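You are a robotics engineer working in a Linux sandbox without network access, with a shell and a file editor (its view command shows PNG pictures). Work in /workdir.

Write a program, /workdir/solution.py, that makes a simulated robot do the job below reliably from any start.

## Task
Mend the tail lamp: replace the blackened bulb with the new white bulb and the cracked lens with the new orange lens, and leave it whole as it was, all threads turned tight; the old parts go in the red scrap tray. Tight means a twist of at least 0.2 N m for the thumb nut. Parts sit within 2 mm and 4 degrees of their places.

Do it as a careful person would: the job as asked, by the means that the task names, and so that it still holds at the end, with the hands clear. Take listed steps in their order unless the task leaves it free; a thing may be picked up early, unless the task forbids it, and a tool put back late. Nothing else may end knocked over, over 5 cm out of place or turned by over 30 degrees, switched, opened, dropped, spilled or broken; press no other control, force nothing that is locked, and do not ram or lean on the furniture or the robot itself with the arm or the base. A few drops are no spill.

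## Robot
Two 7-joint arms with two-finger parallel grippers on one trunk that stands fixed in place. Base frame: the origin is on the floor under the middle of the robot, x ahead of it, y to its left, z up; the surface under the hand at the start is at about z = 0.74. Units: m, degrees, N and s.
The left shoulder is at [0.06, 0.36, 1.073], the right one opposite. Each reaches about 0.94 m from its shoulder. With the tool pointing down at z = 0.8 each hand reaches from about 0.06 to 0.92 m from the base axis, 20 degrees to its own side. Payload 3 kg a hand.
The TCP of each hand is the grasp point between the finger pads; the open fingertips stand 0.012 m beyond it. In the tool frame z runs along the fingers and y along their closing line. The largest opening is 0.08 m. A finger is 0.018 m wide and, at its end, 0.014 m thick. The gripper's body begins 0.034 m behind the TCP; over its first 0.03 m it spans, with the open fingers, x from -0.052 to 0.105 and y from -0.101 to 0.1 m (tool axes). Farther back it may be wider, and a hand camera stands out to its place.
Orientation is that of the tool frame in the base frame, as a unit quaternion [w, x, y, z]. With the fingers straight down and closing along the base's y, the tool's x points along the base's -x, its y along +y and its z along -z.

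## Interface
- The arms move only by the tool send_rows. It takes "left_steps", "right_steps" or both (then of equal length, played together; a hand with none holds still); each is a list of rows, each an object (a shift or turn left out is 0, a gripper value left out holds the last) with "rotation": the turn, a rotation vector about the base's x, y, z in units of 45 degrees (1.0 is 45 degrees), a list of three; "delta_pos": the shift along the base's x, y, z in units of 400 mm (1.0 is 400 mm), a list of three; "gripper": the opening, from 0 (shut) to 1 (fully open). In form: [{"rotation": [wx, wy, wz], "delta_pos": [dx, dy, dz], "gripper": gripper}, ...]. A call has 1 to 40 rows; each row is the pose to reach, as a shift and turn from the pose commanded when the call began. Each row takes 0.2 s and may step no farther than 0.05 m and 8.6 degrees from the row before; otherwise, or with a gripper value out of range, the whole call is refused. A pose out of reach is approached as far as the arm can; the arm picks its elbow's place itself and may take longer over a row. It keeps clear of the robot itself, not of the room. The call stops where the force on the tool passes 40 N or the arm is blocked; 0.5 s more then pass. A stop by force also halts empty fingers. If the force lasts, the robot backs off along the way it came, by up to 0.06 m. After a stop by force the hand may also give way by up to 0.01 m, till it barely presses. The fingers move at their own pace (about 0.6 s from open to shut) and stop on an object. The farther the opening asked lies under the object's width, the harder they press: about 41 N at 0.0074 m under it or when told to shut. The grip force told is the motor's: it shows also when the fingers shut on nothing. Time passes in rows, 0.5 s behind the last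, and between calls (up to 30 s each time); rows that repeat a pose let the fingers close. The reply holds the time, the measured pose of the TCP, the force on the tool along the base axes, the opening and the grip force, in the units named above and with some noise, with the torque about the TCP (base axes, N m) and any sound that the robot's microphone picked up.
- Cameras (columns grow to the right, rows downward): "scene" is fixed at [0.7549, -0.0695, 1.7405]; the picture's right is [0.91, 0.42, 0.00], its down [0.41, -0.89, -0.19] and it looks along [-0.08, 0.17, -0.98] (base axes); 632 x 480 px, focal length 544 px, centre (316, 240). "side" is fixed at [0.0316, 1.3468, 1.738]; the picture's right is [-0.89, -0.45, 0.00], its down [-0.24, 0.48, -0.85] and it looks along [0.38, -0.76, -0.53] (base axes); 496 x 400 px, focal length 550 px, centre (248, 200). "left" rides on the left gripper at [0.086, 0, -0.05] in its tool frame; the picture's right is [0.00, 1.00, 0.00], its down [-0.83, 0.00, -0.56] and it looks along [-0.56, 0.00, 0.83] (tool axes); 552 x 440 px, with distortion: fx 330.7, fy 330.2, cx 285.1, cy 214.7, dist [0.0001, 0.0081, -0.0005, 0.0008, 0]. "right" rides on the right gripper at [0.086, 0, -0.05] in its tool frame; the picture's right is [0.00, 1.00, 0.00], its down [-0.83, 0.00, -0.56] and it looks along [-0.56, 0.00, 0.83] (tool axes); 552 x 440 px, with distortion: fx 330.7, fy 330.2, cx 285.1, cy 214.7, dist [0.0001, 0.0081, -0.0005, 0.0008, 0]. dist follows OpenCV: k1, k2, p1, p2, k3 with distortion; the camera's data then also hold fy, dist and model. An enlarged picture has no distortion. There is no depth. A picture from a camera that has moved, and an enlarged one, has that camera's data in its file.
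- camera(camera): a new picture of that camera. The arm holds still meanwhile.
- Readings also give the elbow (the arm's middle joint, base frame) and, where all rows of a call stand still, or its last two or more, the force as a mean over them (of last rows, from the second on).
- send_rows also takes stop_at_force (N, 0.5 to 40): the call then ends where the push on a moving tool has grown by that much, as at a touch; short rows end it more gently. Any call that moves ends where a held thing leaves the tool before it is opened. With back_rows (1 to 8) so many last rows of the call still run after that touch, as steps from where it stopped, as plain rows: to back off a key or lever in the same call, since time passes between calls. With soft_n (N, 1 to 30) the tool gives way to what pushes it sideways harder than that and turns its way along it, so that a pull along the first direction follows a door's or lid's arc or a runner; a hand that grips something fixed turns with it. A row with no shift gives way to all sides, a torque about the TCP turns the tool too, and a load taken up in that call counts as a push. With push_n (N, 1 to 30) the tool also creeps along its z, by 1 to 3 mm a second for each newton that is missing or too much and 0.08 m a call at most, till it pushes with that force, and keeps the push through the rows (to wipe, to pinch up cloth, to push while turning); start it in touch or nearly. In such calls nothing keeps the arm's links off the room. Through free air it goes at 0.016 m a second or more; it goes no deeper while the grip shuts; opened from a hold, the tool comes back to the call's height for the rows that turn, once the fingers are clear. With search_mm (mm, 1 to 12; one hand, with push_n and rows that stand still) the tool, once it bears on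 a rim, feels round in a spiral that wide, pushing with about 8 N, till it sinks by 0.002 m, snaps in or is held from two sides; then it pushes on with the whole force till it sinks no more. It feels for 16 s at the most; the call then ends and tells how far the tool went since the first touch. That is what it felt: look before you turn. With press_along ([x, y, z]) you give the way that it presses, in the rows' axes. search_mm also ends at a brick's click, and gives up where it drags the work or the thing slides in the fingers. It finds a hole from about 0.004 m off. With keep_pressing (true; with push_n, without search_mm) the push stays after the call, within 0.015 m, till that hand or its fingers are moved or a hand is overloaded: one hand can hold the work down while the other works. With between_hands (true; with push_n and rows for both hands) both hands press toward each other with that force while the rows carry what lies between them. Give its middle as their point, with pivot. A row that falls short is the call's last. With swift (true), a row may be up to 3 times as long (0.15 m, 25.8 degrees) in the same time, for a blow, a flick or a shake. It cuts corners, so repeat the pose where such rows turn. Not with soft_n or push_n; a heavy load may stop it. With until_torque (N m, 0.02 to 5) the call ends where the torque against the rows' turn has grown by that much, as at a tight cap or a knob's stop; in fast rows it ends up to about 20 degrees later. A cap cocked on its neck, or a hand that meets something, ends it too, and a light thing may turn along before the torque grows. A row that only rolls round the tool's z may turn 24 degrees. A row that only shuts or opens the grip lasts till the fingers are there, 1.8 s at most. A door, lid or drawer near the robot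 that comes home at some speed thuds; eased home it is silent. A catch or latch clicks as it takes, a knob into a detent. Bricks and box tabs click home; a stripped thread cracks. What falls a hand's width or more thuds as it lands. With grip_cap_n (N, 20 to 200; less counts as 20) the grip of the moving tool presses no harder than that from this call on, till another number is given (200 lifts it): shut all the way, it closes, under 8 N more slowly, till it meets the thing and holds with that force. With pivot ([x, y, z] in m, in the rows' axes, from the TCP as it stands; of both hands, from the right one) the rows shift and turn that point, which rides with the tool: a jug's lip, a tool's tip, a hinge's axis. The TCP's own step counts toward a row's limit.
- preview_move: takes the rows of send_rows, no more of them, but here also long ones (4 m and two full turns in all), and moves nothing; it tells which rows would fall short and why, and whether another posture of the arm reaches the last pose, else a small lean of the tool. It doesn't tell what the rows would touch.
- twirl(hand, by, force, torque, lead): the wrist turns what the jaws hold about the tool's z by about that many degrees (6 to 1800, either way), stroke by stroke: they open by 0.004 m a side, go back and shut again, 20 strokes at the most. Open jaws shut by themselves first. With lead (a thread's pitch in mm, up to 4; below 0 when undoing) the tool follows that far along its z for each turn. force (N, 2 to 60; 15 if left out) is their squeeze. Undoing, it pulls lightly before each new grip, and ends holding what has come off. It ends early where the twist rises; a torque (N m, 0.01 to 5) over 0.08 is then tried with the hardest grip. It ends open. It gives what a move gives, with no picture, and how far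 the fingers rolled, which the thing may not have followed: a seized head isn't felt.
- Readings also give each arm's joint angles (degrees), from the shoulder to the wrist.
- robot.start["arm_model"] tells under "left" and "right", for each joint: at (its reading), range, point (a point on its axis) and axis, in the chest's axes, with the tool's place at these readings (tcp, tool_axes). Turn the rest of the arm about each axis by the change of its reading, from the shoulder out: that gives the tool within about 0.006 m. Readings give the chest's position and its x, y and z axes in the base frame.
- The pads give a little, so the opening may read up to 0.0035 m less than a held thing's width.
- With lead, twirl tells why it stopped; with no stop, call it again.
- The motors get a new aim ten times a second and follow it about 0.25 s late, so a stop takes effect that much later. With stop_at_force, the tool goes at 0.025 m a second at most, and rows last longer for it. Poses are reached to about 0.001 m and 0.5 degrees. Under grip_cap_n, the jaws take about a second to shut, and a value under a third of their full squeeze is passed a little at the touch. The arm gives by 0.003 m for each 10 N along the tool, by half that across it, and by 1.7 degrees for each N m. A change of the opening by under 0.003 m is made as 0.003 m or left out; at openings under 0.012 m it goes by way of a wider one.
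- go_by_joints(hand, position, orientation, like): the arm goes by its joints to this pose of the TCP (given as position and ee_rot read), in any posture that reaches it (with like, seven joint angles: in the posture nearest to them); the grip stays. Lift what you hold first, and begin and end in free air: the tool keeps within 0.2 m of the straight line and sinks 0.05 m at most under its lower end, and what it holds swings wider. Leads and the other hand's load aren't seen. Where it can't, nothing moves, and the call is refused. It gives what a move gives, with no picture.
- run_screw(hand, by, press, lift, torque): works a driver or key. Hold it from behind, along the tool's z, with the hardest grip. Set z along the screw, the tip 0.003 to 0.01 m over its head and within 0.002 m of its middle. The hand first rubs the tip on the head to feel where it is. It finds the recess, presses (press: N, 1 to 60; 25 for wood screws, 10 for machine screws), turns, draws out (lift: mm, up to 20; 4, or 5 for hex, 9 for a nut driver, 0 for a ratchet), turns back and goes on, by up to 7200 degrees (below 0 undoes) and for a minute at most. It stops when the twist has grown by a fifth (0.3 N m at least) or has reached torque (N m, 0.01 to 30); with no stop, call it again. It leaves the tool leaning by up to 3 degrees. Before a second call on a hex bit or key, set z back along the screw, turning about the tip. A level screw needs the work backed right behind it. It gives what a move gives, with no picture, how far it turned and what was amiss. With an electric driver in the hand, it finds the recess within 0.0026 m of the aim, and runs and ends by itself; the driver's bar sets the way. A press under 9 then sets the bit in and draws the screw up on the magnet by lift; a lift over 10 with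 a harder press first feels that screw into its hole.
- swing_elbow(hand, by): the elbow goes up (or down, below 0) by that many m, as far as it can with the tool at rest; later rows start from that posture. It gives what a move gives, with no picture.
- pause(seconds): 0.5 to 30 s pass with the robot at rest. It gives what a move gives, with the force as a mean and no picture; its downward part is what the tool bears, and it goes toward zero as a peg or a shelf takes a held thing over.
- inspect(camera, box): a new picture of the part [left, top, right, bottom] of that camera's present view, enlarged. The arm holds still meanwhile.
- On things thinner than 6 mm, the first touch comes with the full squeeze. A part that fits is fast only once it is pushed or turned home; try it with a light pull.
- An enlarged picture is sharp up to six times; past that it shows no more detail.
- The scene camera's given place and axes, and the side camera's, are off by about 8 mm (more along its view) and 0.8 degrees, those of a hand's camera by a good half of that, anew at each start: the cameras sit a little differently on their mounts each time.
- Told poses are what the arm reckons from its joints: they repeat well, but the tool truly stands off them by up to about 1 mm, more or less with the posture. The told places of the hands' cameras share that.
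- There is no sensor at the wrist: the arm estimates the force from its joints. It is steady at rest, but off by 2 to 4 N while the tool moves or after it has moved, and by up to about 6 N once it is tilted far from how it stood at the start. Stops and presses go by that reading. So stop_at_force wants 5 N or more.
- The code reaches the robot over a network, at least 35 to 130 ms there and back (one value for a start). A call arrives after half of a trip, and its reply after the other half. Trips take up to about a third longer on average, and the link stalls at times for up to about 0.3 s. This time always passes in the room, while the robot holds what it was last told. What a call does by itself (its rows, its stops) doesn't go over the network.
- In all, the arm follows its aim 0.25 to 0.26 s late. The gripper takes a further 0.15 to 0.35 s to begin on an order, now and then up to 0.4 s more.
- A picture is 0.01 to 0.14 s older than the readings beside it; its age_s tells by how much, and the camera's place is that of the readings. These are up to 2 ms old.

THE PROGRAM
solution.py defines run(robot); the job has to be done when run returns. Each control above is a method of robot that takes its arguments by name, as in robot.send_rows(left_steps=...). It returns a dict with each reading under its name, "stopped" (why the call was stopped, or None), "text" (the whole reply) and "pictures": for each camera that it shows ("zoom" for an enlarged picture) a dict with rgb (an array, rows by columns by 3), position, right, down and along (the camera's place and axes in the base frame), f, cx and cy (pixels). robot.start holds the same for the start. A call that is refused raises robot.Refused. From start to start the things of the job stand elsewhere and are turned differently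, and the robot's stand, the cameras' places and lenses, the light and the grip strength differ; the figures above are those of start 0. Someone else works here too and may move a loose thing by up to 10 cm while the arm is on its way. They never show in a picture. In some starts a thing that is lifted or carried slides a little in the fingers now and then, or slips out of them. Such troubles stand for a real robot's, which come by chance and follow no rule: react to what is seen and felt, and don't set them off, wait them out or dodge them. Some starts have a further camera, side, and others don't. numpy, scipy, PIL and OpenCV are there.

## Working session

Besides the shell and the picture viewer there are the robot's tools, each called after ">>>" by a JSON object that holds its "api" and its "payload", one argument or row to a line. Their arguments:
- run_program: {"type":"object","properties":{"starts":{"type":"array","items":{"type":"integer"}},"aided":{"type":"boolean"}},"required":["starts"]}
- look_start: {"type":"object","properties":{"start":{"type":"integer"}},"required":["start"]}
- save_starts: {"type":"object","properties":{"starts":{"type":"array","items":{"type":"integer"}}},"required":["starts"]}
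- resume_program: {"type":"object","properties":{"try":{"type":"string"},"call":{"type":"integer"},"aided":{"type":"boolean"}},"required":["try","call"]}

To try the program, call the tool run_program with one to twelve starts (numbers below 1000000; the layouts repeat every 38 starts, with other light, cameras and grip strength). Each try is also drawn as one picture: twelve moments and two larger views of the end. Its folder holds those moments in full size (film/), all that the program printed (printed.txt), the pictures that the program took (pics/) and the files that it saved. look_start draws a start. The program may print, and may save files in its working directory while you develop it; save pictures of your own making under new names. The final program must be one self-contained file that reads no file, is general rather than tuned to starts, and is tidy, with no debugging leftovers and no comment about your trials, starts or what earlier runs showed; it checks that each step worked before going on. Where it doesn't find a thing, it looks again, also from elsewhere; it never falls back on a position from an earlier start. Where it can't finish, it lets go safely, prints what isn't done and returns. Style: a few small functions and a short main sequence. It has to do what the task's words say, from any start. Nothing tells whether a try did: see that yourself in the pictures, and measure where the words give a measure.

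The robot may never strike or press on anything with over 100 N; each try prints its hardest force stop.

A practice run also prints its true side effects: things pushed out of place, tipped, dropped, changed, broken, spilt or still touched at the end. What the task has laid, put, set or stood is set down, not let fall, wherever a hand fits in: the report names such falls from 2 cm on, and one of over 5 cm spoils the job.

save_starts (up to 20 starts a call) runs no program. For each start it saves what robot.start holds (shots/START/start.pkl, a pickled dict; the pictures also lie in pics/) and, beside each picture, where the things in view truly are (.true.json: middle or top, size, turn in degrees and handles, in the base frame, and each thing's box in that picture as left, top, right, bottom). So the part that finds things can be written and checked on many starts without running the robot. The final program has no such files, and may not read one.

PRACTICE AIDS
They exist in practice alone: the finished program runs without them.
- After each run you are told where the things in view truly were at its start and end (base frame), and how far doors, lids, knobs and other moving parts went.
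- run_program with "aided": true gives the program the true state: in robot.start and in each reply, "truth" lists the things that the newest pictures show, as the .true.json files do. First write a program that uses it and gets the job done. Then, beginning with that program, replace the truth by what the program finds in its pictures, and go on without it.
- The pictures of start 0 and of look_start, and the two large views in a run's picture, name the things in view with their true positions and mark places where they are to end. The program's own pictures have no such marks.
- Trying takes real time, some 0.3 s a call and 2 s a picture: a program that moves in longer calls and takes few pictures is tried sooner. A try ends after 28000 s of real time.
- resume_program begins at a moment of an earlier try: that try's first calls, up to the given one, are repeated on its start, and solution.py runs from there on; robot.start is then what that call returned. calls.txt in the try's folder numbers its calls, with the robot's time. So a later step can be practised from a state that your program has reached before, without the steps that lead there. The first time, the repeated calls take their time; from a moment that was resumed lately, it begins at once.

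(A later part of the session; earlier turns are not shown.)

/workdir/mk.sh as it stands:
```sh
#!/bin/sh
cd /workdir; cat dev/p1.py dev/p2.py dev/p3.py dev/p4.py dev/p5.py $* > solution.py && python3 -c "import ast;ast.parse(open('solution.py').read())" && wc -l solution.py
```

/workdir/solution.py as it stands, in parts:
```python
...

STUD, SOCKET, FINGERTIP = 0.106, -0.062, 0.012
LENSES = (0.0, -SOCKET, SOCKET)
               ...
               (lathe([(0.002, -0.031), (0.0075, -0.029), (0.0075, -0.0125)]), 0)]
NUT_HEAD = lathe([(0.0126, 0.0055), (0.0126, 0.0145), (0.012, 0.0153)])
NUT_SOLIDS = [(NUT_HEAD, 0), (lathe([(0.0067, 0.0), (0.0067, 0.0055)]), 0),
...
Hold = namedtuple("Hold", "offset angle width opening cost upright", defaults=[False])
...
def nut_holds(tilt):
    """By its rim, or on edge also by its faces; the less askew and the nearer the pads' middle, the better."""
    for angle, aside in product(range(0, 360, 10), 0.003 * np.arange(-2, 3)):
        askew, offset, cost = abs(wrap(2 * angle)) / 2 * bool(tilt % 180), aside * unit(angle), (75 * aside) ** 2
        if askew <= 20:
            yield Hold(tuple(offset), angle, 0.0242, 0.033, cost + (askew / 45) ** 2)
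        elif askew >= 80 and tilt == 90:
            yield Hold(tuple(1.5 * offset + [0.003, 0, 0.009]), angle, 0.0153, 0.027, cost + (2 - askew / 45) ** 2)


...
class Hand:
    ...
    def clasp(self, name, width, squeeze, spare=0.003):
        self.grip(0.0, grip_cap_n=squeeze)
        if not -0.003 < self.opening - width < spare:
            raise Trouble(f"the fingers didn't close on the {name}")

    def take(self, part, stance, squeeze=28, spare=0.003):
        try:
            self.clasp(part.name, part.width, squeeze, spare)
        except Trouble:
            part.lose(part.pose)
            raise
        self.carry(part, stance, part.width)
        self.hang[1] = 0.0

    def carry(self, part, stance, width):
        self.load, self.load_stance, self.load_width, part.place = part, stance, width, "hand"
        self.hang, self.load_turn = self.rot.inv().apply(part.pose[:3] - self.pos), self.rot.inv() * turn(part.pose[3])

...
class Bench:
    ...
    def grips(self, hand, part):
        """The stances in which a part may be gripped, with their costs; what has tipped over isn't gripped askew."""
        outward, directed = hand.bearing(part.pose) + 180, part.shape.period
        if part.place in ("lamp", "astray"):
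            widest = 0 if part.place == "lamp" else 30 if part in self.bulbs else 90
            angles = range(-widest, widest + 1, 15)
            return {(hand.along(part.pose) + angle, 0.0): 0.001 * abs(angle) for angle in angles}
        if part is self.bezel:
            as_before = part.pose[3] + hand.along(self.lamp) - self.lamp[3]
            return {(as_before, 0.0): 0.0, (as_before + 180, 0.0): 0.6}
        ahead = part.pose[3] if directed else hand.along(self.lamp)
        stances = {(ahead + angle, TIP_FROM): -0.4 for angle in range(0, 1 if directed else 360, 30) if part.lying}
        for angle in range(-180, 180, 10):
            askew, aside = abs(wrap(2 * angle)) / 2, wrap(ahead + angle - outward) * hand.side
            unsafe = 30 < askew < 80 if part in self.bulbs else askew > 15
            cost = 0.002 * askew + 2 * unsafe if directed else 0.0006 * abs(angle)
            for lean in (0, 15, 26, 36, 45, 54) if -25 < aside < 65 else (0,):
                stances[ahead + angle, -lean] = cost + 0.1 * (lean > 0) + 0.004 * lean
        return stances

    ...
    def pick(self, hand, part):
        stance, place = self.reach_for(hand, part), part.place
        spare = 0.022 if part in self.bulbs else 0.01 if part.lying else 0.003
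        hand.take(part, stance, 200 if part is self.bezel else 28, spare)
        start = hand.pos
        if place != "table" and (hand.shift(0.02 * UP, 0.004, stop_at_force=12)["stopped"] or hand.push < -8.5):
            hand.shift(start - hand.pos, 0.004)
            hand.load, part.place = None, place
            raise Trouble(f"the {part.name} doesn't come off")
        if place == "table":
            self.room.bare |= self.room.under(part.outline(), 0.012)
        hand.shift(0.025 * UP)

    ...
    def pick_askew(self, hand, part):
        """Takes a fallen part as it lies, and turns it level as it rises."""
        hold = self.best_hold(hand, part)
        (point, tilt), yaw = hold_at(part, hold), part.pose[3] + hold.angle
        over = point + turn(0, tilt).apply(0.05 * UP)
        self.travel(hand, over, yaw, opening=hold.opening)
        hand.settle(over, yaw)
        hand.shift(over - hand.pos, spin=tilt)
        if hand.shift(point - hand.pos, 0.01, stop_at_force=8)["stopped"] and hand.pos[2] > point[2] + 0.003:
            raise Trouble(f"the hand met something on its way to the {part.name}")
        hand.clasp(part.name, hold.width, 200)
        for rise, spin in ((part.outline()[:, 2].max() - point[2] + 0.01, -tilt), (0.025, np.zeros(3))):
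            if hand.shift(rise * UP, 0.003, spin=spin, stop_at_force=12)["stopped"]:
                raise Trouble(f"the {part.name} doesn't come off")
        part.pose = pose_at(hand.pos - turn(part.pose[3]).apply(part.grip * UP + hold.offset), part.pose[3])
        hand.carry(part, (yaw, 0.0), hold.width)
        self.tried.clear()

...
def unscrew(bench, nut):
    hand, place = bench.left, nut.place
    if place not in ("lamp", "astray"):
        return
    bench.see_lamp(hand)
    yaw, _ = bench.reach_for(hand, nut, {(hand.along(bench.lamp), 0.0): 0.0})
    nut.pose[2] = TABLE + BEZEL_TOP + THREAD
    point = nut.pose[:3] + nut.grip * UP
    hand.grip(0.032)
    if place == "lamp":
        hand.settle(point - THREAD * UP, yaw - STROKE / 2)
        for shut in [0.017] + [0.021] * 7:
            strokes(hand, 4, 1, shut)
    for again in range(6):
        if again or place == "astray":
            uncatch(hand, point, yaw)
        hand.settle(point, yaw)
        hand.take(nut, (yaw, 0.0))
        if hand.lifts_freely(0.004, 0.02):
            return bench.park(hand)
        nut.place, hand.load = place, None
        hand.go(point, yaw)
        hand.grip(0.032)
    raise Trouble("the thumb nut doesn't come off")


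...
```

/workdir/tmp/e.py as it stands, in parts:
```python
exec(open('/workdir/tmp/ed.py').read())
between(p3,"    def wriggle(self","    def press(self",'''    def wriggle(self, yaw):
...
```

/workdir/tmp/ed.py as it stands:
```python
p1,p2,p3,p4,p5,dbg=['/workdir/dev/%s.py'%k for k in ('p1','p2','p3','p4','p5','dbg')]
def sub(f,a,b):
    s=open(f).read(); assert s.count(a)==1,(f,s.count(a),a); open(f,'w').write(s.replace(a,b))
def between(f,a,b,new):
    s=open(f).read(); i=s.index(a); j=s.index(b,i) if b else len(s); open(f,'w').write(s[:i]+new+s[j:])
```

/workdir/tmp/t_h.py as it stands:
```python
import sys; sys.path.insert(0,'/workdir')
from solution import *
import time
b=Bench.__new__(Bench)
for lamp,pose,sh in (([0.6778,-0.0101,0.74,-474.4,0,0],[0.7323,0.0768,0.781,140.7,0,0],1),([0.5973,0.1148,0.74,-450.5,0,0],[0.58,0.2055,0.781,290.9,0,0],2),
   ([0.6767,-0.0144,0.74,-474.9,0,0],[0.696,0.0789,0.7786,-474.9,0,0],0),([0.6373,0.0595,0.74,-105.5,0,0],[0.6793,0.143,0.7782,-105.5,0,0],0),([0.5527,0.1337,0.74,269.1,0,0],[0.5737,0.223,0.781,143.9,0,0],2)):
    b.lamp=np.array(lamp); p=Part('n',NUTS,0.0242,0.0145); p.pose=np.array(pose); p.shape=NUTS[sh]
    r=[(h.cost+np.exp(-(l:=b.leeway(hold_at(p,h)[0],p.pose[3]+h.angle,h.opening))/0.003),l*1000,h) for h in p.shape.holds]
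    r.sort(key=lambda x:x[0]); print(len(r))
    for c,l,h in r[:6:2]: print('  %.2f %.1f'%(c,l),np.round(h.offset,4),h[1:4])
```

```bash
cd /workdir && python3 - <<'E'
exec(open('/workdir/tmp/ed.py').read())
sub(p3, '''        if askew <= 20:
            yield Hold(tuple(offset), angle, 0.0242, 0.033, cost + (askew / 45) ** 2)
        elif askew >= 80 and tilt == 90:''', '''        yield Hold(tuple(offset), angle, 0.0153, 0.033 + 0.003 * (askew > 20), cost + min(askew / 45, 0.85) ** 2)
        if askew >= 80 and tilt == 90:''')
sub(p4, "hand.clasp(part.name, hold.width, 200)", "hand.clasp(part.name, hold.width, 200, 0.014 if part in self.nuts else 0.003)")
E
./mk.sh; awk 'length>120' solution.py; python3 tmp/t_h.py; ./mk.sh dev/dbg.py dev/x9.py
```

```text
1640 solution.py
180
  1.03 4.1 [-0.0019 -0.0023  0.    ] (230, 0.0153, 0.036000000000000004)
  1.07 5.7 [-0.0039 -0.0046 -0.    ] (50, 0.0153, 0.036000000000000004)
  1.09 3.0 [0. 0. 0.] (50, 0.0153, 0.036000000000000004)
210
  1.20 -0.4 [-0.  0.  0.] (170, 0.0153, 0.033)
  1.25 0.0 [-0.0028  0.001  -0.    ] (340, 0.0153, 0.033)
  1.36 2.5 [-0.0046 -0.0039 -0.    ] (40, 0.0153, 0.036000000000000004)
180
  0.33 6.2 [-0.003  -0.0052 -0.    ] (60, 0.0153, 0.033)
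  0.34 6.0 [-0.0021 -0.0056 -0.    ] (70, 0.0153, 0.033)
  0.39 3.2 [-0.0015 -0.0026 -0.    ] (60, 0.0153, 0.033)
180
  0.63 2.6 [-0.003   0.0052  0.    ] (120, 0.0153, 0.033)
  0.68 2.2 [-0.0021  0.0056  0.    ] (110, 0.0153, 0.033)
  1.21 -0.4 [-0.0015  0.0026  0.    ] (120, 0.0153, 0.033)
210
  1.16 4.4 [-0.003  -0.0052 -0.    ] (60, 0.0153, 0.036000000000000004)
  1.40 1.4 [-0.0015 -0.0026 -0.    ] (60, 0.0153, 0.036000000000000004)
  1.64 1.0 [-0.0039 -0.0046 -0.    ] (50, 0.0153, 0.036000000000000004)
1795 solution.py
```

>>> {"api": "run_program", "payload": {
  "starts": [2282,2286,2291,2298,2301,2310],
  "aided": true
}}

```text
start 2282: the program ran to its end; ended at 769 s after 439 calls; force stops 0; side effects: none; picture: runs/070_start2282/film.png
truly, at the start (base frame, m): tail lamp body middle [0.794, 0.091, 0.766], turned -126.0 degrees; orange lens middle [0.601, 0.226, 0.76], turned -26.0 degrees; red lens middle [0.794, 0.091, 0.782], turned -126.0 degrees; white lens middle [0.758, 0.041, 0.782], turned -126.0 degrees; chrome bezel middle [0.794, 0.091, 0.773], turned -126.0 degrees; white bulb middle [0.878, 0.295, 0.751], turned 28.0 degrees; thumb nut middle [0.856, 0.177, 0.786], turned -126.0 degrees; thumb nut middle [0.733, 0.005, 0.786], turned -126.0 degrees; cracked lens middle [0.83, 0.141, 0.782], turned -126.0 degrees; red scrap tray inside top [0.793, -0.136, 0.744], turned 5.0 degrees; drilled block middle [0.79, 0.335, 0.749], turned -90.0 degrees
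truly, at the end (base frame, m): tail lamp body middle [0.664, 0.018, 0.766], turned -115.0 degrees; orange lens middle [0.601, 0.226, 0.76], turned -26.0 degrees; red lens middle [0.663, 0.018, 0.782], turned -115.0 degrees; white lens middle [0.637, -0.038, 0.782], turned -115.0 degrees; chrome bezel middle [0.664, 0.018, 0.773], turned -115.0 degrees; white bulb middle [0.878, 0.295, 0.751], turned 28.0 degrees; thumb nut middle [0.863, 0.04, 0.752], turned 171.0 degrees; thumb nut middle [0.618, -0.077, 0.786], turned -115.0 degrees; cracked lens middle [0.691, 0.074, 0.782], turned -115.0 degrees; red scrap tray inside top [0.793, -0.136, 0.744], turned 5.0 degrees
recovered 4 of 5

start 2286: the program ran to its end; ended at 1073 s after 675 calls; force stops 0; side effects: none; picture: runs/070_start2286/film.png
truly, at the start (base frame, m): tail lamp body middle [0.764, 0.05, 0.766], turned -129.0 degrees; orange lens middle [0.686, 0.327, 0.76], turned -125.0 degrees; red lens middle [0.764, 0.05, 0.782], turned -129.0 degrees; white lens middle [0.725, 0.002, 0.782], turned -129.0 degrees; chrome bezel middle [0.764, 0.05, 0.773], turned -129.0 degrees; white bulb middle [0.64, 0.228, 0.751], turned -173.0 degrees; thumb nut middle [0.83, 0.133, 0.786], turned -129.0 degrees; thumb nut middle [0.697, -0.032, 0.786], turned -129.0 degrees; cracked lens middle [0.803, 0.099, 0.782], turned -129.0 degrees; red scrap tray inside top [0.77, -0.205, 0.744], turned -90.0 degrees; drilled block middle [0.79, 0.385, 0.749], turned -90.0 degrees; red scrap tray middle [0.77, -0.205, 0.755], turned -90.0 degrees
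truly, at the end (base frame, m): tail lamp body middle [0.684, -0.022, 0.766], turned -114.0 degrees; orange lens middle [0.686, 0.327, 0.76], turned -125.0 degrees; red lens middle [0.683, -0.022, 0.782], turned -114.0 degrees; white lens middle [0.658, -0.078, 0.782], turned -114.0 degrees; chrome bezel middle [0.683, -0.022, 0.773], turned -114.0 degrees; white bulb middle [0.64, 0.228, 0.751], turned -173.0 degrees; thumb nut middle [0.66, 0.16, 0.747], turned 93.0 degrees; thumb nut middle [0.64, -0.118, 0.786], turned -114.0 degrees; cracked lens middle [0.708, 0.035, 0.782], turned -114.0 degrees; red scrap tray inside top [0.77, -0.205, 0.744], turned -90.0 degrees
recovered 8 of 8

start 2291: the program ran to its end; ended at 1072 s after 611 calls; force stops 0; side effects: none; picture: runs/070_start2291/film.png
truly, at the start (base frame, m): tail lamp body middle [0.631, 0.144, 0.766], turned -141.0 degrees; orange lens middle [0.614, 0.469, 0.76], turned 0.0 degrees; red lens middle [0.631, 0.144, 0.782], turned -141.0 degrees; white lens middle [0.583, 0.105, 0.782], turned -141.0 degrees; chrome bezel middle [0.631, 0.144, 0.773], turned -141.0 degrees; white bulb middle [0.614, 0.307, 0.751], turned -48.0 degrees; thumb nut middle [0.713, 0.211, 0.786], turned -141.0 degrees; thumb nut middle [0.549, 0.077, 0.786], turned -141.0 degrees; cracked lens middle [0.679, 0.183, 0.782], turned -141.0 degrees; red scrap tray inside top [0.72, -0.155, 0.744], turned -90.0 degrees; drilled block middle [0.74, 0.435, 0.749], turned -90.0 degrees; tail lamp leaflet middle [0.904, 0.269, 0.873], turned -91.0 degrees
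truly, at the end (base frame, m): tail lamp body middle [0.585, 0.118, 0.766], turned -106.0 degrees; orange lens middle [0.614, 0.469, 0.76], turned 0.0 degrees; red lens middle [0.584, 0.118, 0.782], turned -106.0 degrees; white lens middle [0.567, 0.058, 0.782], turned -106.0 degrees; chrome bezel middle [0.585, 0.118, 0.773], turned -106.0 degrees; white bulb middle [0.614, 0.307, 0.751], turned -48.0 degrees; thumb nut middle [0.584, 0.37, 0.747], turned 157.0 degrees; thumb nut middle [0.555, 0.016, 0.786], turned -106.0 degrees; cracked lens middle [0.602, 0.177, 0.782], turned -108.0 degrees; red scrap tray inside top [0.72, -0.155, 0.744], turned -90.0 degrees; drilled block middle [0.74, 0.435, 0.749], turned -90.0 degrees
recovered 8 of 8

start 2298: the program ran to its end; ended at 1052 s after 672 calls; force stops 0; side effects: none; picture: runs/070_start2298/film.png
truly, at the start (base frame, m): tail lamp body middle [0.706, 0.232, 0.766], turned -152.0 degrees; orange lens middle [0.945, 0.364, 0.76], turned 135.0 degrees; red lens middle [0.706, 0.232, 0.782], turned -152.0 degrees; white lens middle [0.651, 0.203, 0.782], turned -152.0 degrees; chrome bezel middle [0.706, 0.232, 0.773], turned -152.0 degrees; white bulb middle [0.659, 0.5, 0.751], turned -69.0 degrees; thumb nut middle [0.8, 0.281, 0.786], turned -152.0 degrees; thumb nut middle [0.612, 0.183, 0.786], turned -152.0 degrees; cracked lens middle [0.761, 0.261, 0.782], turned -152.0 degrees; red scrap tray inside top [0.77, -0.105, 0.744], turned -90.0 degrees; red scrap tray middle [0.77, -0.105, 0.755], turned -90.0 degrees
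truly, at the end (base frame, m): tail lamp body middle [0.592, -0.032, 0.766], turned -88.0 degrees; orange lens middle [0.945, 0.364, 0.76], turned 135.0 degrees; red lens middle [0.592, -0.032, 0.782], turned -89.0 degrees; white lens middle [0.594, -0.094, 0.782], turned -89.0 degrees; chrome bezel middle [0.592, -0.032, 0.773], turned -89.0 degrees; white bulb middle [0.659, 0.5, 0.751], turned -69.0 degrees; thumb nut middle [0.66, 0.221, 0.747], turned -156.0 degrees; thumb nut middle [0.595, -0.138, 0.786], turned -88.0 degrees; cracked lens middle [0.59, 0.029, 0.782], turned -96.0 degrees; red scrap tray inside top [0.77, -0.105, 0.744], turned -90.0 degrees
recovered 8 of 8

start 2301: the program ran to its end; ended at 1206 s after 711 calls; force stops 0; side effects: none; picture: runs/070_start2301/film.png
truly, at the start (base frame, m): tail lamp body middle [0.751, 0.0, 0.766], turned -136.0 degrees; orange lens middle [0.611, 0.2, 0.76], turned 108.0 degrees; red lens middle [0.751, 0.0, 0.782], turned -136.0 degrees; white lens middle [0.706, -0.043, 0.782], turned -136.0 degrees; chrome bezel middle [0.751, 0.0, 0.773], turned -136.0 degrees; white bulb middle [0.747, 0.149, 0.751], turned -125.0 degrees; thumb nut middle [0.827, 0.074, 0.786], turned -136.0 degrees; thumb nut middle [0.674, -0.073, 0.786], turned -136.0 degrees; cracked lens middle [0.795, 0.043, 0.782], turned -136.0 degrees; red scrap tray inside top [0.72, -0.255, 0.744], turned -90.0 degrees; red scrap tray middle [0.72, -0.255, 0.755], turned -90.0 degrees; drilled block middle [0.74, 0.335, 0.749], turned -90.0 degrees
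truly, at the end (base frame, m): tail lamp body middle [0.679, -0.014, 0.766], turned -116.0 degrees; orange lens middle [0.611, 0.2, 0.76], turned 108.0 degrees; red lens middle [0.679, -0.014, 0.782], turned -115.0 degrees; white lens middle [0.652, -0.07, 0.782], turned -116.0 degrees; chrome bezel middle [0.679, -0.015, 0.773], turned -116.0 degrees; white bulb middle [0.619, 0.332, 0.751], turned -124.0 degrees; thumb nut middle [0.616, 0.461, 0.747], turned 143.0 degrees; thumb nut middle [0.633, -0.11, 0.786], turned -115.0 degrees; cracked lens middle [0.706, 0.041, 0.782], turned -117.0 degrees; red scrap tray inside top [0.72, -0.255, 0.744], turned -90.0 degrees
recovered 8 of 8

start 2310: the program ran to its end; ended at 1121 s after 706 calls; force stops 0; side effects: lamp nut0 on the floor; picture: runs/070_start2310/film.png
truly, at the start (base frame, m): tail lamp body middle [0.775, 0.119, 0.766], turned -55.0 degrees; orange lens middle [0.616, 0.217, 0.76], turned 158.0 degrees; red lens middle [0.775, 0.12, 0.782], turned -55.0 degrees; white lens middle [0.811, 0.068, 0.782], turned -55.0 degrees; chrome bezel middle [0.775, 0.12, 0.773], turned -55.0 degrees; white bulb middle [0.697, 0.323, 0.751], turned 52.0 degrees; thumb nut middle [0.715, 0.207, 0.786], turned -55.0 degrees; thumb nut middle [0.836, 0.032, 0.786], turned -55.0 degrees; cracked lens middle [0.74, 0.171, 0.782], turned -55.0 degrees; red scrap tray inside top [0.77, -0.155, 0.744], turned -90.0 degrees; red scrap tray middle [0.77, -0.155, 0.755], turned -90.0 degrees; drilled block middle [0.79, 0.435, 0.749], turned -90.0 degrees
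truly, at the end (base frame, m): tail lamp body middle [0.654, 0.078, 0.766], turned -74.0 degrees; orange lens middle [0.615, 0.296, 0.76], turned 137.0 degrees; red lens middle [0.653, 0.078, 0.782], turned -73.0 degrees; white lens middle [0.671, 0.018, 0.782], turned -74.0 degrees; chrome bezel middle [0.653, 0.078, 0.773], turned -74.0 degrees; white bulb middle [0.697, 0.323, 0.751], turned 52.0 degrees; thumb nut middle [1.254, 0.075, 0.012], turned 123.0 degrees; thumb nut middle [0.683, -0.024, 0.786], turned -73.0 degrees; cracked lens middle [0.637, 0.137, 0.782], turned -74.0 degrees; red scrap tray inside top [0.77, -0.155, 0.744], turned -90.0 degrees
recovered 7 of 8
```

```bash
cd /workdir && ./mk.sh; for s in 2282 2286 2291 2298 2301 2310; do echo == $s; grep -h "SEARCHED\|HOLD\|Trying\|CRASH" runs/070_start$s/log.txt | grep -v DROP | sed -e 's/SEARCHED search_lamp thumb nut/S/' -e 's/\[[^]]*\] true/true/' -e 's/\(HOLD.*)\).*leeway/\1 lee/' -e 's/0000000*[0-9]//g' -e 's/np.float64//g' -e 's/Trying to trial://' | cut -c1-130; done
```

```text
1640 solution.py
== 2282
S 0.83 true [0.723, 0.1, 0.79] 120.0 90 #120 shape 90 LOC [-97.  23.  50.]
HOLD [-0.003   0.0005  0.    ] (170, 0.0153, 0.033, (0.10000771604938272), False) lee 4.8
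S 0.82 true [0.708, 0.099, 0.789] 169.0 38 #186 shape 43 LOC [-90.  10.  49.]
HOLD [-0.  0.  0.] (180, 0.0153, 0.033, (0.0), False) lee 3.2
S 0.89 true [0.691, 0.117, 0.786] -86.0 0 #252 shape 0 LOC [-100.  -14.   46.]
HOLD [-0.0015 -0.0026 -0.    ] (60, 0.0153, 0.033, (0.050625), False) lee 3.7
S 0.07 true [0.63, 0.111, 0.747] 177.0 0 #305 shape 0 LOC [-69. -67.   7.]
S 0.0 None true [0.858, 0.034, 0.752] 131.0 90 #359 shape 0 LOC [-93. 173.  12.]
  the hand doesn't reach the thumb nut
  the hand doesn't reach the thumb nut
  the hand met something on its way to the thumb nut
  the hand doesn't reach the thumb nut
  the fingers didn't close on the thumb nut
S 0.0 None true [0.858, 0.034, 0.752] 131.0 90 #415 shape 0 LOC [-96. 169.  12.]
  the fingers didn't close on the thumb nut
== 2286
S 0.0 None true [0.705, 0.19, 0.747] -100.0 0 #104 shape 0 LOC [-191.  -60.    7.]
  the hand met something on its way to the thumb nut
  the hand met something on its way to the thumb nut
S 0.0 None true [0.804, 0.108, 0.752] -157.0 90 #214 shape 0 LOC [-158.   65.   12.]
  the fingers didn't close on the thumb nut
S 0.0 None true [0.805, 0.105, 0.752] -157.0 90 #232 shape 0 LOC [-155.   67.   12.]
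  the hand doesn't reach the thumb nut
S 0.0 None true [0.587, 0.106, 0.747] -90.0 180 #336 shape 0 LOC [ -86. -109.    7.]
S 0.82 true [0.682, 0.088, 0.788] 96.0 43 #406 shape 43 LOC [-97. -13.  48.]
HOLD [ 0.0046  0.0039 -0.    ] (220, 0.0153, 0.036, (0.9249999999999999), False) lee 4.8
S 0.0 None true [0.766, 0.085, 0.747] 159.0 0 #468 shape 0 LOC [-118.   68.    7.]
S 0.0 None true [0.65, 0.107, 0.747] -81.0 180 #506 shape 0 LOC [-105.  -49.    7.]
S 0.85 true [0.708, 0.075, 0.786] 134.0 0 #590 shape 0 LOC [-99. -18.  46.]
HOLD [-0.003  -0.0052 -0.    ] (60, 0.0153, 0.033, (0.2025), False) lee 5.0
S 0.91 true [0.711, 0.074, 0.786] 88.0 0 #639 shape 0 LOC [-99. -15.  46.]
HOLD [-0.003  -0.0052 -0.    ] (60, 0.0153, 0.033, (0.2025), False) lee 3.6
== 2291
S 0.87 true [0.601, 0.213, 0.786] -158.0 0 #103 shape 0 LOC [-96. -11.  46.]
HOLD [-0.003   0.0005  0.    ] (170, 0.0153, 0.033, (0.050625), False) lee 2.9
S 0.1 true [0.576, 0.304, 0.752] 100.0 90 #156 shape 0 LOC [-176.  -59.   12.]
S 0.0 None true [0.531, 0.272, 0.747] -49.0 180 #219 shape 0 LOC [-133.  -93.    7.]
S 0.0 None true [0.529, 0.219, 0.747] -173.0 0 #300 shape 0 LOC [-81. -80.   7.]
S 0.11 true [0.71, 0.232, 0.752] 41.0 90 #336 shape 0 LOC [-144.   90.   12.]
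S 0.13 true [0.528, 0.288, 0.747] 139.0 180 #406 shape 0 LOC [-147. -101.    7.]
S 0.58 true [0.59, 0.206, 0.789] -116.0 43 #494 shape 0 LOC [-86. -18.  49.]
HOLD [-0.0021 -0.0056 -0.    ] (70, 0.0153, 0.033, (0.2025), False) lee 2.6
S 0.87 true [0.593, 0.209, 0.786] -142.0 0 #575 shape 0 LOC [-90. -17.  46.]
HOLD [-0.003  -0.0052 -0.    ] (60, 0.0153, 0.033, (0.2025), False) lee 1.3
== 2298
S 0.9 true [0.614, 0.215, 0.791] -21.0 90 #98 shape 90 LOC [-100.   16.   51.]
HOLD [-0.0052  0.003  -0.    ] (330, 0.0153, 0.036, (0.6469444444444444), False) lee 4.4
S 0.91 true [0.609, 0.21, 0.786] -112.0 0 #164 shape 0 LOC [-94.  14.  46.]
HOLD [-0.0059 -0.001  -0.    ] (10, 0.0153, 0.033, (0.2025), False) lee 3.7
S 0.87 true [0.611, 0.221, 0.79] 151.0 90 #214 shape 90 LOC [-105.   16.   50.]
HOLD [-0.0028  0.001  -0.    ] (340, 0.0153, 0.033, (0.24815586419753086), False) lee 6.8
S 0.0 None true [0.605, 0.282, 0.752] 55.0 90 #277 shape 0 LOC [-166.   10.   12.]
  the fingers didn't close on the thumb nut
S 0.0 None true [0.606, 0.282, 0.752] 75.0 90 #295 shape 0 LOC [-166.   11.   12.]
  the lamp didn't slide all the way
S 0.0 None true [0.613, 0.26, 0.747] 141.0 180 #392 shape 0 LOC [-194.   22.    7.]
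S 0.0 None true [0.641, 0.161, 0.747] -63.0 180 #462 shape 0 LOC [-95.  50.   7.]
  the lamp didn't slide all the way
  the thumb nut slipped out of the fingers
S 0.0 None true [0.675, 0.311, 0.747] 81.0 0 #561 shape 0 LOC [-342.   91.    7.]
S 0.94 true [0.611, 0.075, 0.786] -43.0 0 #585 shape 0 LOC [-108.   22.   46.]
HOLD [-0.  0.  0.] (120, 0.0153, 0.033, (0.0), False) lee 9.0
S 0.75 true [0.579, 0.069, 0.789] -157.0 35 #634 shape 43 LOC [-102.  -10.   49.]
HOLD [ 0.0019  0.0023 -0.    ] (230, 0.0153, 0.036, (0.773125), False) lee 4.1
== 2301
  the thumb nut slipped out of the fingers
S 0.0 None true [0.666, 0.133, 0.747] -35.0 180 #111 shape 0 LOC [-129.  -71.    7.]
S 0.88 true [0.702, 0.082, 0.786] 87.0 0 #211 shape 0 LOC [-97. -17.  46.]
HOLD [-0.003  -0.0052 -0.    ] (60, 0.0153, 0.033, (0.2025), False) lee 4.7
S 0.0 None true [0.761, -0.034, 0.752] 94.0 90 #261 shape 0 LOC [-17.  85.  12.]
S 0.0 None true [0.608, 0.07, 0.747] -78.0 180 #392 shape 0 LOC [-48. -97.   7.]
S 0.9 true [0.696, 0.074, 0.788] 81.0 43 #476 shape 43 LOC [-88. -19.  48.]
HOLD [-0.0056 -0.0021 -0.    ] (20, 0.0153, 0.033, (0.40003086419753087), False) lee 4.5
S 0.92 true [0.703, 0.076, 0.786] 132.0 0 #528 shape 0 LOC [-93. -17.  46.]
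HOLD [-0.003  -0.0052 -0.    ] (60, 0.0153, 0.033, (0.2025), False) lee 2.7
S 0.0 None true [0.754, 0.155, 0.747] -152.0 180 #580 shape 0 LOC [-186.   -5.    7.]
S 0.79 true [0.714, 0.09, 0.789] 103.0 43 #664 shape 43 LOC [-110.  -13.   49.]
HOLD [-0.003   0.0005 -0.    ] (350, 0.0153, 0.033, (0.10000771604938272), False) lee 9.2
== 2310
S 0.73 true [0.627, 0.167, 0.786] -116.0 0 #113 shape 0 LOC [-97.  13.  46.]
HOLD [-0.003  -0.0005 -0.    ] (10, 0.0153, 0.033, (0.050625), False) lee 3.0
S 0.0 None true [0.704, 0.206, 0.747] -70.0 180 #160 shape 0 LOC [-100.   99.    7.]
S 0.68 true [0.631, 0.165, 0.786] -22.0 0 #236 shape 0 LOC [-94.  16.  46.]
HOLD [-0.0059 -0.001  -0.    ] (10, 0.0153, 0.033, (0.2025), False) lee 1.6
S 0.89 true [0.603, 0.153, 0.789] -12.0 43 #285 shape 43 LOC [-94. -15.  49.]
HOLD [-0.0052 -0.003   0.    ] (210, 0.0153, 0.036, (0.6469444444444444), False) lee 1.7
S 0.91 true [0.602, 0.147, 0.788] -2.0 43 #347 shape 43 LOC [-89. -19.  48.]
HOLD [-0.0052 -0.003  -0.    ] (30, 0.0153, 0.036, (0.6469444444444444), False) lee 5.5
S 0.0 None true [0.539, 0.155, 0.747] -120.0 0 #410 shape 0 LOC [-121.  -74.    7.]
S 0.0 None true [0.567, 0.127, 0.747] 11.0 180 #459 shape 0 LOC [-84. -59.   7.]
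S 0.0 None true [0.683, -0.024, 0.786] -73.0 0 #561 shape 0 LOC [106.   1.  46.]
  the thumb nut has fallen and isn't to be seen
S 0.0 None true [0.683, -0.024, 0.786] -73.0 0 #585 shape 0 LOC [106.   1.  46.]
  the thumb nut has fallen and isn't to be seen
S 0.0 None true [0.683, -0.024, 0.786] -73.0 0 #609 shape 0 LOC [106.   1.  46.]
  the thumb nut has fallen and isn't to be seen
S 0.0 None true [0.683, -0.024, 0.786] -73.0 0 #634 shape 0 LOC [106.   1.  46.]
  the thumb nut has fallen and isn't to be seen
S 0.0 None true [0.683, -0.024, 0.786] -73.0 0 #659 shape 0 LOC [106.   1.  46.]
  the thumb nut has fallen and isn't to be seen
S 0.0 None true [0.683, -0.024, 0.786] -73.0 0 #684 shape 0 LOC [106.   1.  46.]
  the thumb nut has fallen and isn't to be seen
```

```bash
cd /workdir && awk '/#359/{f=1} f' runs/070_start2282/log.txt | grep -v "back_off\|let_go\|fit track\| m 0\.[0-6]" | cut -c1-215 | head -50; echo; awk '/#214/{f=1} f' runs/070_start2286/log.txt | grep -v "back_off\|let_go\|fit track\| m 0\.[0-6]" | cut -c1-215 | head -24
```

```text
SEARCHED search_lamp thumb nut 0.0 None true [0.858, 0.034, 0.752] 131.0 90 #359 shape 0 LOC [-93. 173.  12.]
 649.3 #361    fit measure thumb nut [0.8635 0.04   0.74  ] [0. 0. 0.] m 0.70 moved [-0.8  3.4  0. ] ('ERR', [5.5, 6.0], 0.752, 131.0, 90) 
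 649.3 #361    fit measure thumb nut [0.8622 0.0388 0.743 ] [236.3   0.    0. ] m 0.79 moved [0.9 1.2 0. ] ('ERR', [4.2, 4.8], 0.752, 131.0, 90) 
 649.3 #361    fit measure thumb nut [0.8596 0.0392 0.743 ] [223.2   0.    0. ] m 0.85 moved [-1.7 -0.2  0. ] ('ERR', [1.6, 5.2], 0.752, 131.0, 90) 
 653.4    plan reach_for [0.8596 0.0392 0.7575] 213.2 -36
 656.5 #364 l travel<reach_for<pick [0.8527 0.0404 0.8124] [-145.4  -34.5] F [1.4, 0.5, 0.0] Tz -0.01 w 0.0409 j3 10  ['left hand out of reach, approached as far as the arm can: row 7 (row 7: the arm is stretched; s
 656.5 #365    fit measure thumb nut [0.8599 0.0374 0.743 ] [221.9   0.    0. ] m 0.94 moved [2.3 3.2 0. ] ('ERR', [1.9, 3.4], 0.752, 131.0, 90) 
 659.1 #367 l go<settle<lower [0.8578 0.0383 0.8128] [-148.2  -35.9] F [-0.1, 1.2, -2.2] Tz -0.1 w 0.0409 j3 -1  ['left hand out of reach, approached as far as the arm can: row 1 (row 1: the arm is stretched; short 
 661.6 #369 l go<lower<reach_for [0.8573 0.038  0.8122] [-148.1  -35.9] F [1.1, 0.2, 0.4] Tz 0.07 w 0.0409 j3 -16  ['left hand out of reach, approached as far as the arm can: row 1 (row 1: the arm is stretched; shor
 Trying to trial: the hand doesn't reach the thumb nut
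 666.4    plan reach_for [0.8599 0.0374 0.7575] 211.9 -36
 669.5 #375 l travel<reach_for<pick [0.854  0.0389 0.8118] [-146.9  -35.1] F [1.1, -0.3, 0.5] Tz 0.08 w 0.0409 j3 -16  ['left hand out of reach, approached as far as the arm can: row 8 (row 8: the arm is stretched; 
 669.5 #376    fit measure thumb nut [0.86   0.0376 0.743 ] [221.5   0.    0. ] m 0.97 moved [3.1 3.2 0. ] ('ERR', [2.0, 3.6], 0.752, 131.0, 90) 
 671.9 #378 l go<settle<lower [0.8585 0.0385 0.8119] [-148.5  -35.5] F [0.0, -0.4, -1.0] Tz -0.06 w 0.0409 j3 -17  ['left hand out of reach, approached as far as the arm can: row 1 (row 1: the arm is stretched; shor
 673.6 #380 l go<lower<reach_for [0.8576 0.0372 0.8116] [-148.7  -36.1] F [1.4, 1.6, -0.8] Tz 0.02 w 0.0409 j3 -19  ['left hand out of reach, approached as far as the arm can: row 1 (row 1: the arm is stretched; sho
 Trying to trial: the hand doesn't reach the thumb nut
 678.4    plan reach_for [0.86   0.0376 0.7575] 171.5 -45
 681.7 #387    fit measure thumb nut [0.8594 0.0379 0.743 ] [221.5   0.    0. ] m 0.82 moved [3.9 0.3 0. ] ('ERR', [1.4, 3.9], 0.752, 131.0, 90) 
 687.8 #391 l go<lower<reach_for [0.8617 0.0368 0.7695] [-187.7  -45.5] F [-0.2, -0.6, -0.6] Tz 0.03 w 0.0409 j3 -11 stopped in row 5 (left hand): the arm was blocked (forearm on somethin 
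 Trying to trial: the hand met something on its way to the thumb nut
 694.4    plan reach_for [0.8594 0.0379 0.7575] 211.5 -36
 698.7 #398    fit measure thumb nut [0.8598 0.0378 0.743 ] [221.4   0.    0. ] m 0.97 moved [3.4 2.9 0. ] ('ERR', [1.8, 3.8], 0.752, 131.0, 90) 
 702.0 #400 l go<settle<lower [0.8578 0.0381 0.8094] [-148.2  -36.2] F [2.1, -0.9, -1.7] Tz 0.14 w 0.0409 j3 -8  ['left hand out of reach, approached as far as the arm can: row 1 (row 1: the arm is stretched; short 
 703.8 #402 l go<lower<reach_for [0.8576 0.0385 0.8091] [-148.8  -35.7] F [2.6, -0.2, 0.2] Tz 0.28 w 0.0409 j3 -11  ['left hand out of reach, approached as far as the arm can: row 1 (row 1: the arm is stretched; sho
 Trying to trial: the hand doesn't reach the thumb nut
 708.8    plan reach_for [0.8598 0.0378 0.7575] 141.4 -36
 712.6 #409    fit measure thumb nut [0.8594 0.0381 0.743 ] [221.7   0.    0. ] m 0.80 moved [1.1 1.8 0. ] ('ERR', [1.4, 4.1], 0.752, 131.0, 90) 
 716.0 #410 l go<lower<reach_for [0.8592 0.0375 0.759 ] [-218.2  -35.9] F [1.3, -1.4, 1.6] Tz 0.06 w 0.0409 j3 28  
 719.3 #412 l grip<clasp<take [0.8594 0.038  0.7575] [-218.4  -36.2] F [1.6, -2.2, -0.5] Tz 0.1 w 0.015 j3 29  
 Trying to trial: the fingers didn't close on the thumb nut
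SEARCHED search_lamp thumb nut 0.0 None true [0.858, 0.034, 0.752] 131.0 90 #415 shape 0 LOC [-96. 169.  12.]
 735.4 #420    fit measure thumb nut [0.8617 0.0391 0.743 ] [44.3  0.   0. ] m 0.88 moved [-3.2 -0.   0. ] ('ERR', [1.7, 2.1], 0.752, 142.0, 90) 
 735.4 #420    fit measure thumb nut [0.8616 0.0377 0.743 ] [50.8  0.   0. ] m 0.80 moved [-3.  -0.8  0. ] ('ERR', [1.6, 0.7], 0.752, 142.0, 90) 
 743.9    plan reach_for [0.8617 0.0391 0.7575] 214.3 -36
 746.9 #425 l travel<reach_for<pick [0.8514 0.0404 0.8135] [-143.9  -34.2] F [1.5, -0.1, -1.0] Tz 0.17 w 0.0416 j3 -12  ['left hand out of reach, approached as far as the arm can: row 7 (row 7: the arm is stretched;
 746.9 #426    fit measure thumb nut [0.8615 0.04   0.743 ] [232.   0.   0.] m 0.97 moved [2.7 2.4 0. ] ('ERR', [1.5, 3.0], 0.752, 142.0, 90) 
 746.9    plan reach_for [0.8615 0.04   0.7575] 172.0 -36
 750.0 #428    fit measure thumb nut [0.8612 0.0407 0.743 ] [231.9   0.    0. ] m 0.83 moved [2.8 2.2 0. ] ('ERR', [1.2, 3.7], 0.752, 142.0, 90) 
 754.2 #430 l go<lower<reach_for [0.861  0.0402 0.7583] [-188.2  -35.9] F [1.6, -1.2, 0.0] Tz 0.12 w 0.0416 j3 1  
 757.4 #432 l grip<clasp<take [0.8612 0.0411 0.7584] [-188.2  -36. ] F [1.8, -1.6, -0.4] Tz 0.12 w 0.015 j3 1  
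 Trying to trial: the fingers didn't close on the thumb nut
=====  757.4 #432 clear_hands []
 768.1 #439 by joints left [9.9, -36.8, -19.4, 156.1, -13.1, 59.8, 1.1] -> [-4.4, -34.8, -5.5, 156.5, -3.6, 58.4, -6.9] None

SEARCHED search_lamp thumb nut 0.0 None true [0.804, 0.108, 0.752] -157.0 90 #214 shape 0 LOC [-158.   65.   12.]
 404.6 #216    fit measure thumb nut [0.8051 0.1055 0.743 ] [111.1   0.    0. ] m 0.89 moved [-2.3 -1.   0. ] ('ERR', [1.1, -2.5], 0.752, -157.0, 90) 
 408.7    plan reach_for [0.8051 0.1055 0.7575] 201.1 0
 410.7 #220    fit measure thumb nut [0.8068 0.1055 0.743 ] [112.8   0.    0. ] m 0.83 moved [ 3.6 -2.   0. ] ('ERR', [2.8, -2.5], 0.752, -157.0, 90) 
 415.7 #223 l go<lower<reach_for [0.8064 0.1055 0.759 ] [-157.3   -0.2] F [0.3, -1.7, 0.2] Tz 0.28 w 0.041 j3 24  
 418.4 #225 l grip<clasp<take [0.807  0.1059 0.7578] [-157.2    0.3] F [-1.3, -1.6, 1.5] Tz 0.21 w 0.0148 j3 23  
 Trying to trial: the fingers didn't close on the thumb nut
SEARCHED search_lamp thumb nut 0.0 None true [0.805, 0.105, 0.752] -157.0 90 #232 shape 0 LOC [-155.   67.   12.]
 428.3 #234    fit measure thumb nut [0.8072 0.1032 0.743 ] [89.1  0.   0. ] m 0.77 moved [-0.5 -0.3  0. ] ('ERR', [2.2, -1.8], 0.752, -157.0, 90) 
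 428.3 #234    fit measure thumb nut [0.807  0.1026 0.743 ] [111.9   0.    0. ] m 0.88 moved [-1.1 -0.6  0. ] ('ERR', [2.0, -2.4], 0.752, -157.0, 90) 
 432.4    plan slide_lamp [ 0.6795 -0.0083  0.7715] -474.6 0.0
 438.4 #241 l go<lower<slide_lamp [ 0.6787 -0.0085  0.7733] [-114.9   -0. ] F [0.1, -0.2, 2.8] Tz 0.15 w 0.0799 j3 19  
 440.9 #243 l grip<clasp<slide_lamp [ 0.6789 -0.0083  0.7715] [-114.4   -0. ] F [-4.5, 2.7, 2.5] Tz 0.22 w 0.0638 j3 18  
 442.0 #244 l go<slide_lamp<make_room [ 0.6655 -0.0074  0.7715] [-106.7   -0.1] F [0.5, 1.5, 0.8] Tz -0.26 w 0.0638 j3 17  
 445.5    plan reach_for [0.807  0.1026 0.7575] 201.9 -26
 457.6 #253    fit measure thumb nut [0.8064 0.1034 0.743 ] [112.8   0.    0. ] m 0.88 moved [-0.6 -2.2  0. ] ('ERR', [1.4, -1.6], 0.752, -157.0, 90) 
 462.0 #257 r go<lower<reach_for [0.8063 0.1026 0.8051] [202.6 -26. ] F [1.7, -0.9, 0.3] Tz 0.05 w 0.042 j3 0  ['right hand out of reach, approached as far as the arm can: row 1 (row 1: the arm is stretched; short b
 Trying to trial: the hand doesn't reach the thumb nut
 472.9 #264 by joints right [21.0, -39.7, -30.0, 155.7, -21.1, 62.0, 7.9] -> [-4.1, -35.0, -5.8, 156.7, -3.6, 58.0, -6.6] None
 478.4    plan reach_for [0.8064 0.1034 0.7575] -57.2 0
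 480.6 #268    fit measure thumb nut [0.8075 0.1032 0.743 ] [111.5   0.    0. ] m 0.73 moved [-0.4  5.   0. ] ('ERR', [2.5, -1.8], 0.752, -157.0, 90) 
 486.4 #272 l go<lower<reach_for [0.8077 0.1036 0.7599] [-58.4   0.4] F [0.4, -0.2, 1.1] Tz 0.12 w 0.0419 j3 11  
 489.0 #274 l grip<clasp<take [0.8077 0.1027 0.7581] [-58.4  -0.1] F [-0.5, -1.2, 3.7] Tz 0.18 w 0.0232 j3 10  
 489.8 #275 l shift<pick<fetch [0.8075 0.1031 0.7821] [-58.4  -0.1] F [-0.1, -1.3, -0.7] Tz 0.08 w 0.0232 j3 11  
```

```bash
cd /workdir && python3 - <<'E'
exec(open('/workdir/tmp/ed.py').read())
sub(p3, "STUD, SOCKET, FINGERTIP = 0.106, -0.062, 0.012", "STUD, SOCKET, FINGERTIP, NUT_HEIGHT = 0.106, -0.062, 0.012, 0.0153")
sub(p3, "(0.012, 0.0153)])", "(0.012, NUT_HEIGHT)])")
sub(p3, "angle, 0.0153, 0.033 +", "angle, NUT_HEIGHT, 0.033 +")
sub(p3, "angle, 0.0153, 0.027,", "angle, NUT_HEIGHT, 0.027,")
sub(p3, "def take(self, part, stance, squeeze=28, spare=0.003):", "def take(self, part, stance, width, squeeze=28, spare=0.003):")
sub(p3, "self.clasp(part.name, part.width, squeeze, spare)", "self.clasp(part.name, width, squeeze, spare)")
sub(p3, "self.carry(part, stance, part.width)", "self.carry(part, stance, width)")
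sub(p4, '''        spare = 0.022 if part in self.bulbs else 0.01 if part.lying else 0.003
        hand.take(part, stance, 200 if part is self.bezel else 28, spare)''', '''        least = NUT_HEIGHT if part in self.nuts and part.lying else part.width
        most = part.width + (0.022 if part in self.bulbs else 0.01 if part.lying else 0.003)
        hand.take(part, stance, least, 200 if part is self.bezel else 28, most - least)''')
sub(p4, "unsafe = 30 < askew < 80 if part in self.bulbs else askew > 15", "unsafe = 30 < askew < 80 if part in self.bulbs or part.shape.tilt == 90 else askew > 15")
sub(p5, "hand.take(nut, (yaw, 0.0))", "hand.take(nut, (yaw, 0.0), nut.width)")
E
./mk.sh; awk 'length>120' solution.py; grep -n "\.take(" solution.py; cp solution.py clean_v7.py; rm -rf dev_071; cp -r dev dev_071; diff clean_v5.py clean_v7.py | head -120
```

```text
1641 solution.py
1105:        hand.take(part, stance, least, 200 if part is self.bezel else 28, most - least)
1464:        hand.take(nut, (yaw, 0.0), nut.width)
341c341
< STUD, SOCKET, FINGERTIP = 0.106, -0.062, 0.012
---
> STUD, SOCKET, FINGERTIP, NUT_HEIGHT = 0.106, -0.062, 0.012, 0.0153
351c351
< NUT_HEAD = lathe([(0.0126, 0.0055), (0.0126, 0.0145), (0.012, 0.0153)])
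---
> NUT_HEAD = lathe([(0.0126, 0.0055), (0.0126, 0.0145), (0.012, NUT_HEIGHT)])
355c355
< Hold = namedtuple("Hold", "along angle width opening rise upright", defaults=(0.0, False))
---
> Hold = namedtuple("Hold", "offset angle width opening cost upright", defaults=[False])
385a386,394
> def nut_holds(tilt):
>     """By its rim, or on edge also by its faces; the less askew and the nearer the pads' middle, the better."""
>     for angle, aside in product(range(0, 360, 10), 0.003 * np.arange(-2, 3)):
>         askew, offset, cost = abs(wrap(2 * angle)) / 2 * bool(tilt % 180), aside * unit(angle), (75 * aside) ** 2
>         yield Hold(tuple(offset), angle, NUT_HEIGHT, 0.033 + 0.003 * (askew > 20), cost + min(askew / 45, 0.85) ** 2)
>         if askew >= 80 and tilt == 90:
>             yield Hold(tuple(1.5 * offset + [0.003, 0, 0.009]), angle, NUT_HEIGHT, 0.027, cost + (2 - askew / 45) ** 2)
> 
> 
391,393c400
<     by_rim = [Hold(0.0, angle, 0.0242, 0.034) for angle in (0, 180) if tilt % 180]
<     by_faces = [Hold(0.003, angle, 0.0153, 0.027, 0.009) for angle in (-90, 90) if tilt == 90]
<     return Shape(marks, solids, period=360 * bool(tilt % 180), least=0.4, rest=rest, tilt=tilt, holds=by_rim + by_faces)
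---
>     return Shape(marks, solids, (), 360 * bool(tilt % 180), least=0.4, rest=rest, tilt=tilt, holds=[*nut_holds(tilt)])
398c405
< BY_SIDES = [Hold(x, angle, 0.0565, 0.075, upright=upright)
---
> BY_SIDES = [Hold((x, 0, 0), angle, 0.0565, 0.075, abs(x) + 0.06 * upright, upright)
400c407
< BY_WEBS = [Hold(x, angle, 0.016, 0.044) for x, angle in product((-0.031, 0.031), (-90, 90))]
---
> BY_WEBS = [Hold((x, 0, 0), angle, 0.016, 0.044, abs(x)) for x, angle in product((-0.031, 0.031), (-90, 90))]
607c614
<     def take(self, part, stance, squeeze=28, spare=0.003):
---
>     def take(self, part, stance, width, squeeze=28, spare=0.003):
609c616
<             self.clasp(part.name, part.width, squeeze, spare)
---
>             self.clasp(part.name, width, squeeze, spare)
613c620
<         self.carry(part, stance, part.width)
---
>         self.carry(part, stance, width)
734,735c741,742
<         return placed([hold.along, 0, part.grip + hold.rise], part.pose), np.r_[part.pose[4:], 0]
<     sides = placed(grid([hold.along], [-part.width / 2, part.width / 2], [0.0]), part.pose)
---
>         return placed(part.grip * UP + hold.offset, part.pose), np.r_[part.pose[4:], 0]
>     sides = placed(grid(hold.offset[:1], [-part.width / 2, part.width / 2], [0.0]), part.pose)
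916c923,925
<         """Tells of spots whether the part could be seen there: not on another part, nor behind the lamp."""
---
>         """Tells of spots whether the part could be seen there: a small one not on another, nor behind the lamp."""
>         if part in (self.tray, self.bezel):
>             return lambda spots: True
920c929
<         for other in set(self.parts) - {part, self.bezel} if part is not self.bezel else ():
---
>         for other in set(self.parts) - {part, self.bezel}:
1052c1061
<             unsafe = 30 < askew < 80 if part in self.bulbs else askew > 15
---
>             unsafe = 30 < askew < 80 if part in self.bulbs or part.shape.tilt == 90 else askew > 15
1094,1095c1103,1105
<         spare = 0.022 if part in self.bulbs else 0.01 if part.lying else 0.003
<         hand.take(part, stance, 200 if part is self.bezel else 28, spare)
---
>         least = NUT_HEIGHT if part in self.nuts and part.lying else part.width
>         most = part.width + (0.022 if part in self.bulbs else 0.01 if part.lying else 0.003)
>         hand.take(part, stance, least, 200 if part is self.bezel else 28, most - least)
1240a1251,1256
>     def leeway(self, point, yaw, opening):
>         """How far upright fingers at this place keep from the lamp's lenses and studs."""
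>         posts = turn(-yaw).apply(placed(grid([*LENSES, -STUD, STUD], [0.0], [0.0]), self.lamp) - point)
>         gaps = np.maximum(abs(abs(posts[:, :2]) - [0, opening / 2 + 0.007]) - [0.009, 0.007], 0)
>         return (np.hypot(*gaps.T) - np.repeat([0.022, 0.003], [3, 2])).min()
> 
1243c1259
<         heights, costs = np.maximum(self.heights(part, "lamp"), self.relief()), {}
---
>         heights, costs = np.maximum(self.heights(part, "lamp"), self.relief() * (part is self.bezel)), {}
1247c1263,1264
<             costs[hold] = (abs(hold.along) + hold.upright * (0.06 + (np.hypot(*part.pose[4:]) > 25))
---
>             costs[hold] = (hold.cost + hold.upright * (np.hypot(*part.pose[4:]) > 25)
>                            + (part in self.nuts) * np.exp(-self.leeway(point, yaw, hold.opening) / 0.003)
1262c1279
<         hand.clasp(part.name, hold.width, 200)
---
>         hand.clasp(part.name, hold.width, 200, 0.014 if part in self.nuts else 0.003)
1266,1267c1283
<         part.pose = pose_at(placed([-hold.along, 0, -part.grip - hold.rise], pose_at(hand.pos, part.pose[3])),
<                             part.pose[3])
---
>         part.pose = pose_at(hand.pos - turn(part.pose[3]).apply(part.grip * UP + hold.offset), part.pose[3])
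1448c1464
<         hand.take(nut, (yaw, 0.0))
---
>         hand.take(nut, (yaw, 0.0), nut.width)
```

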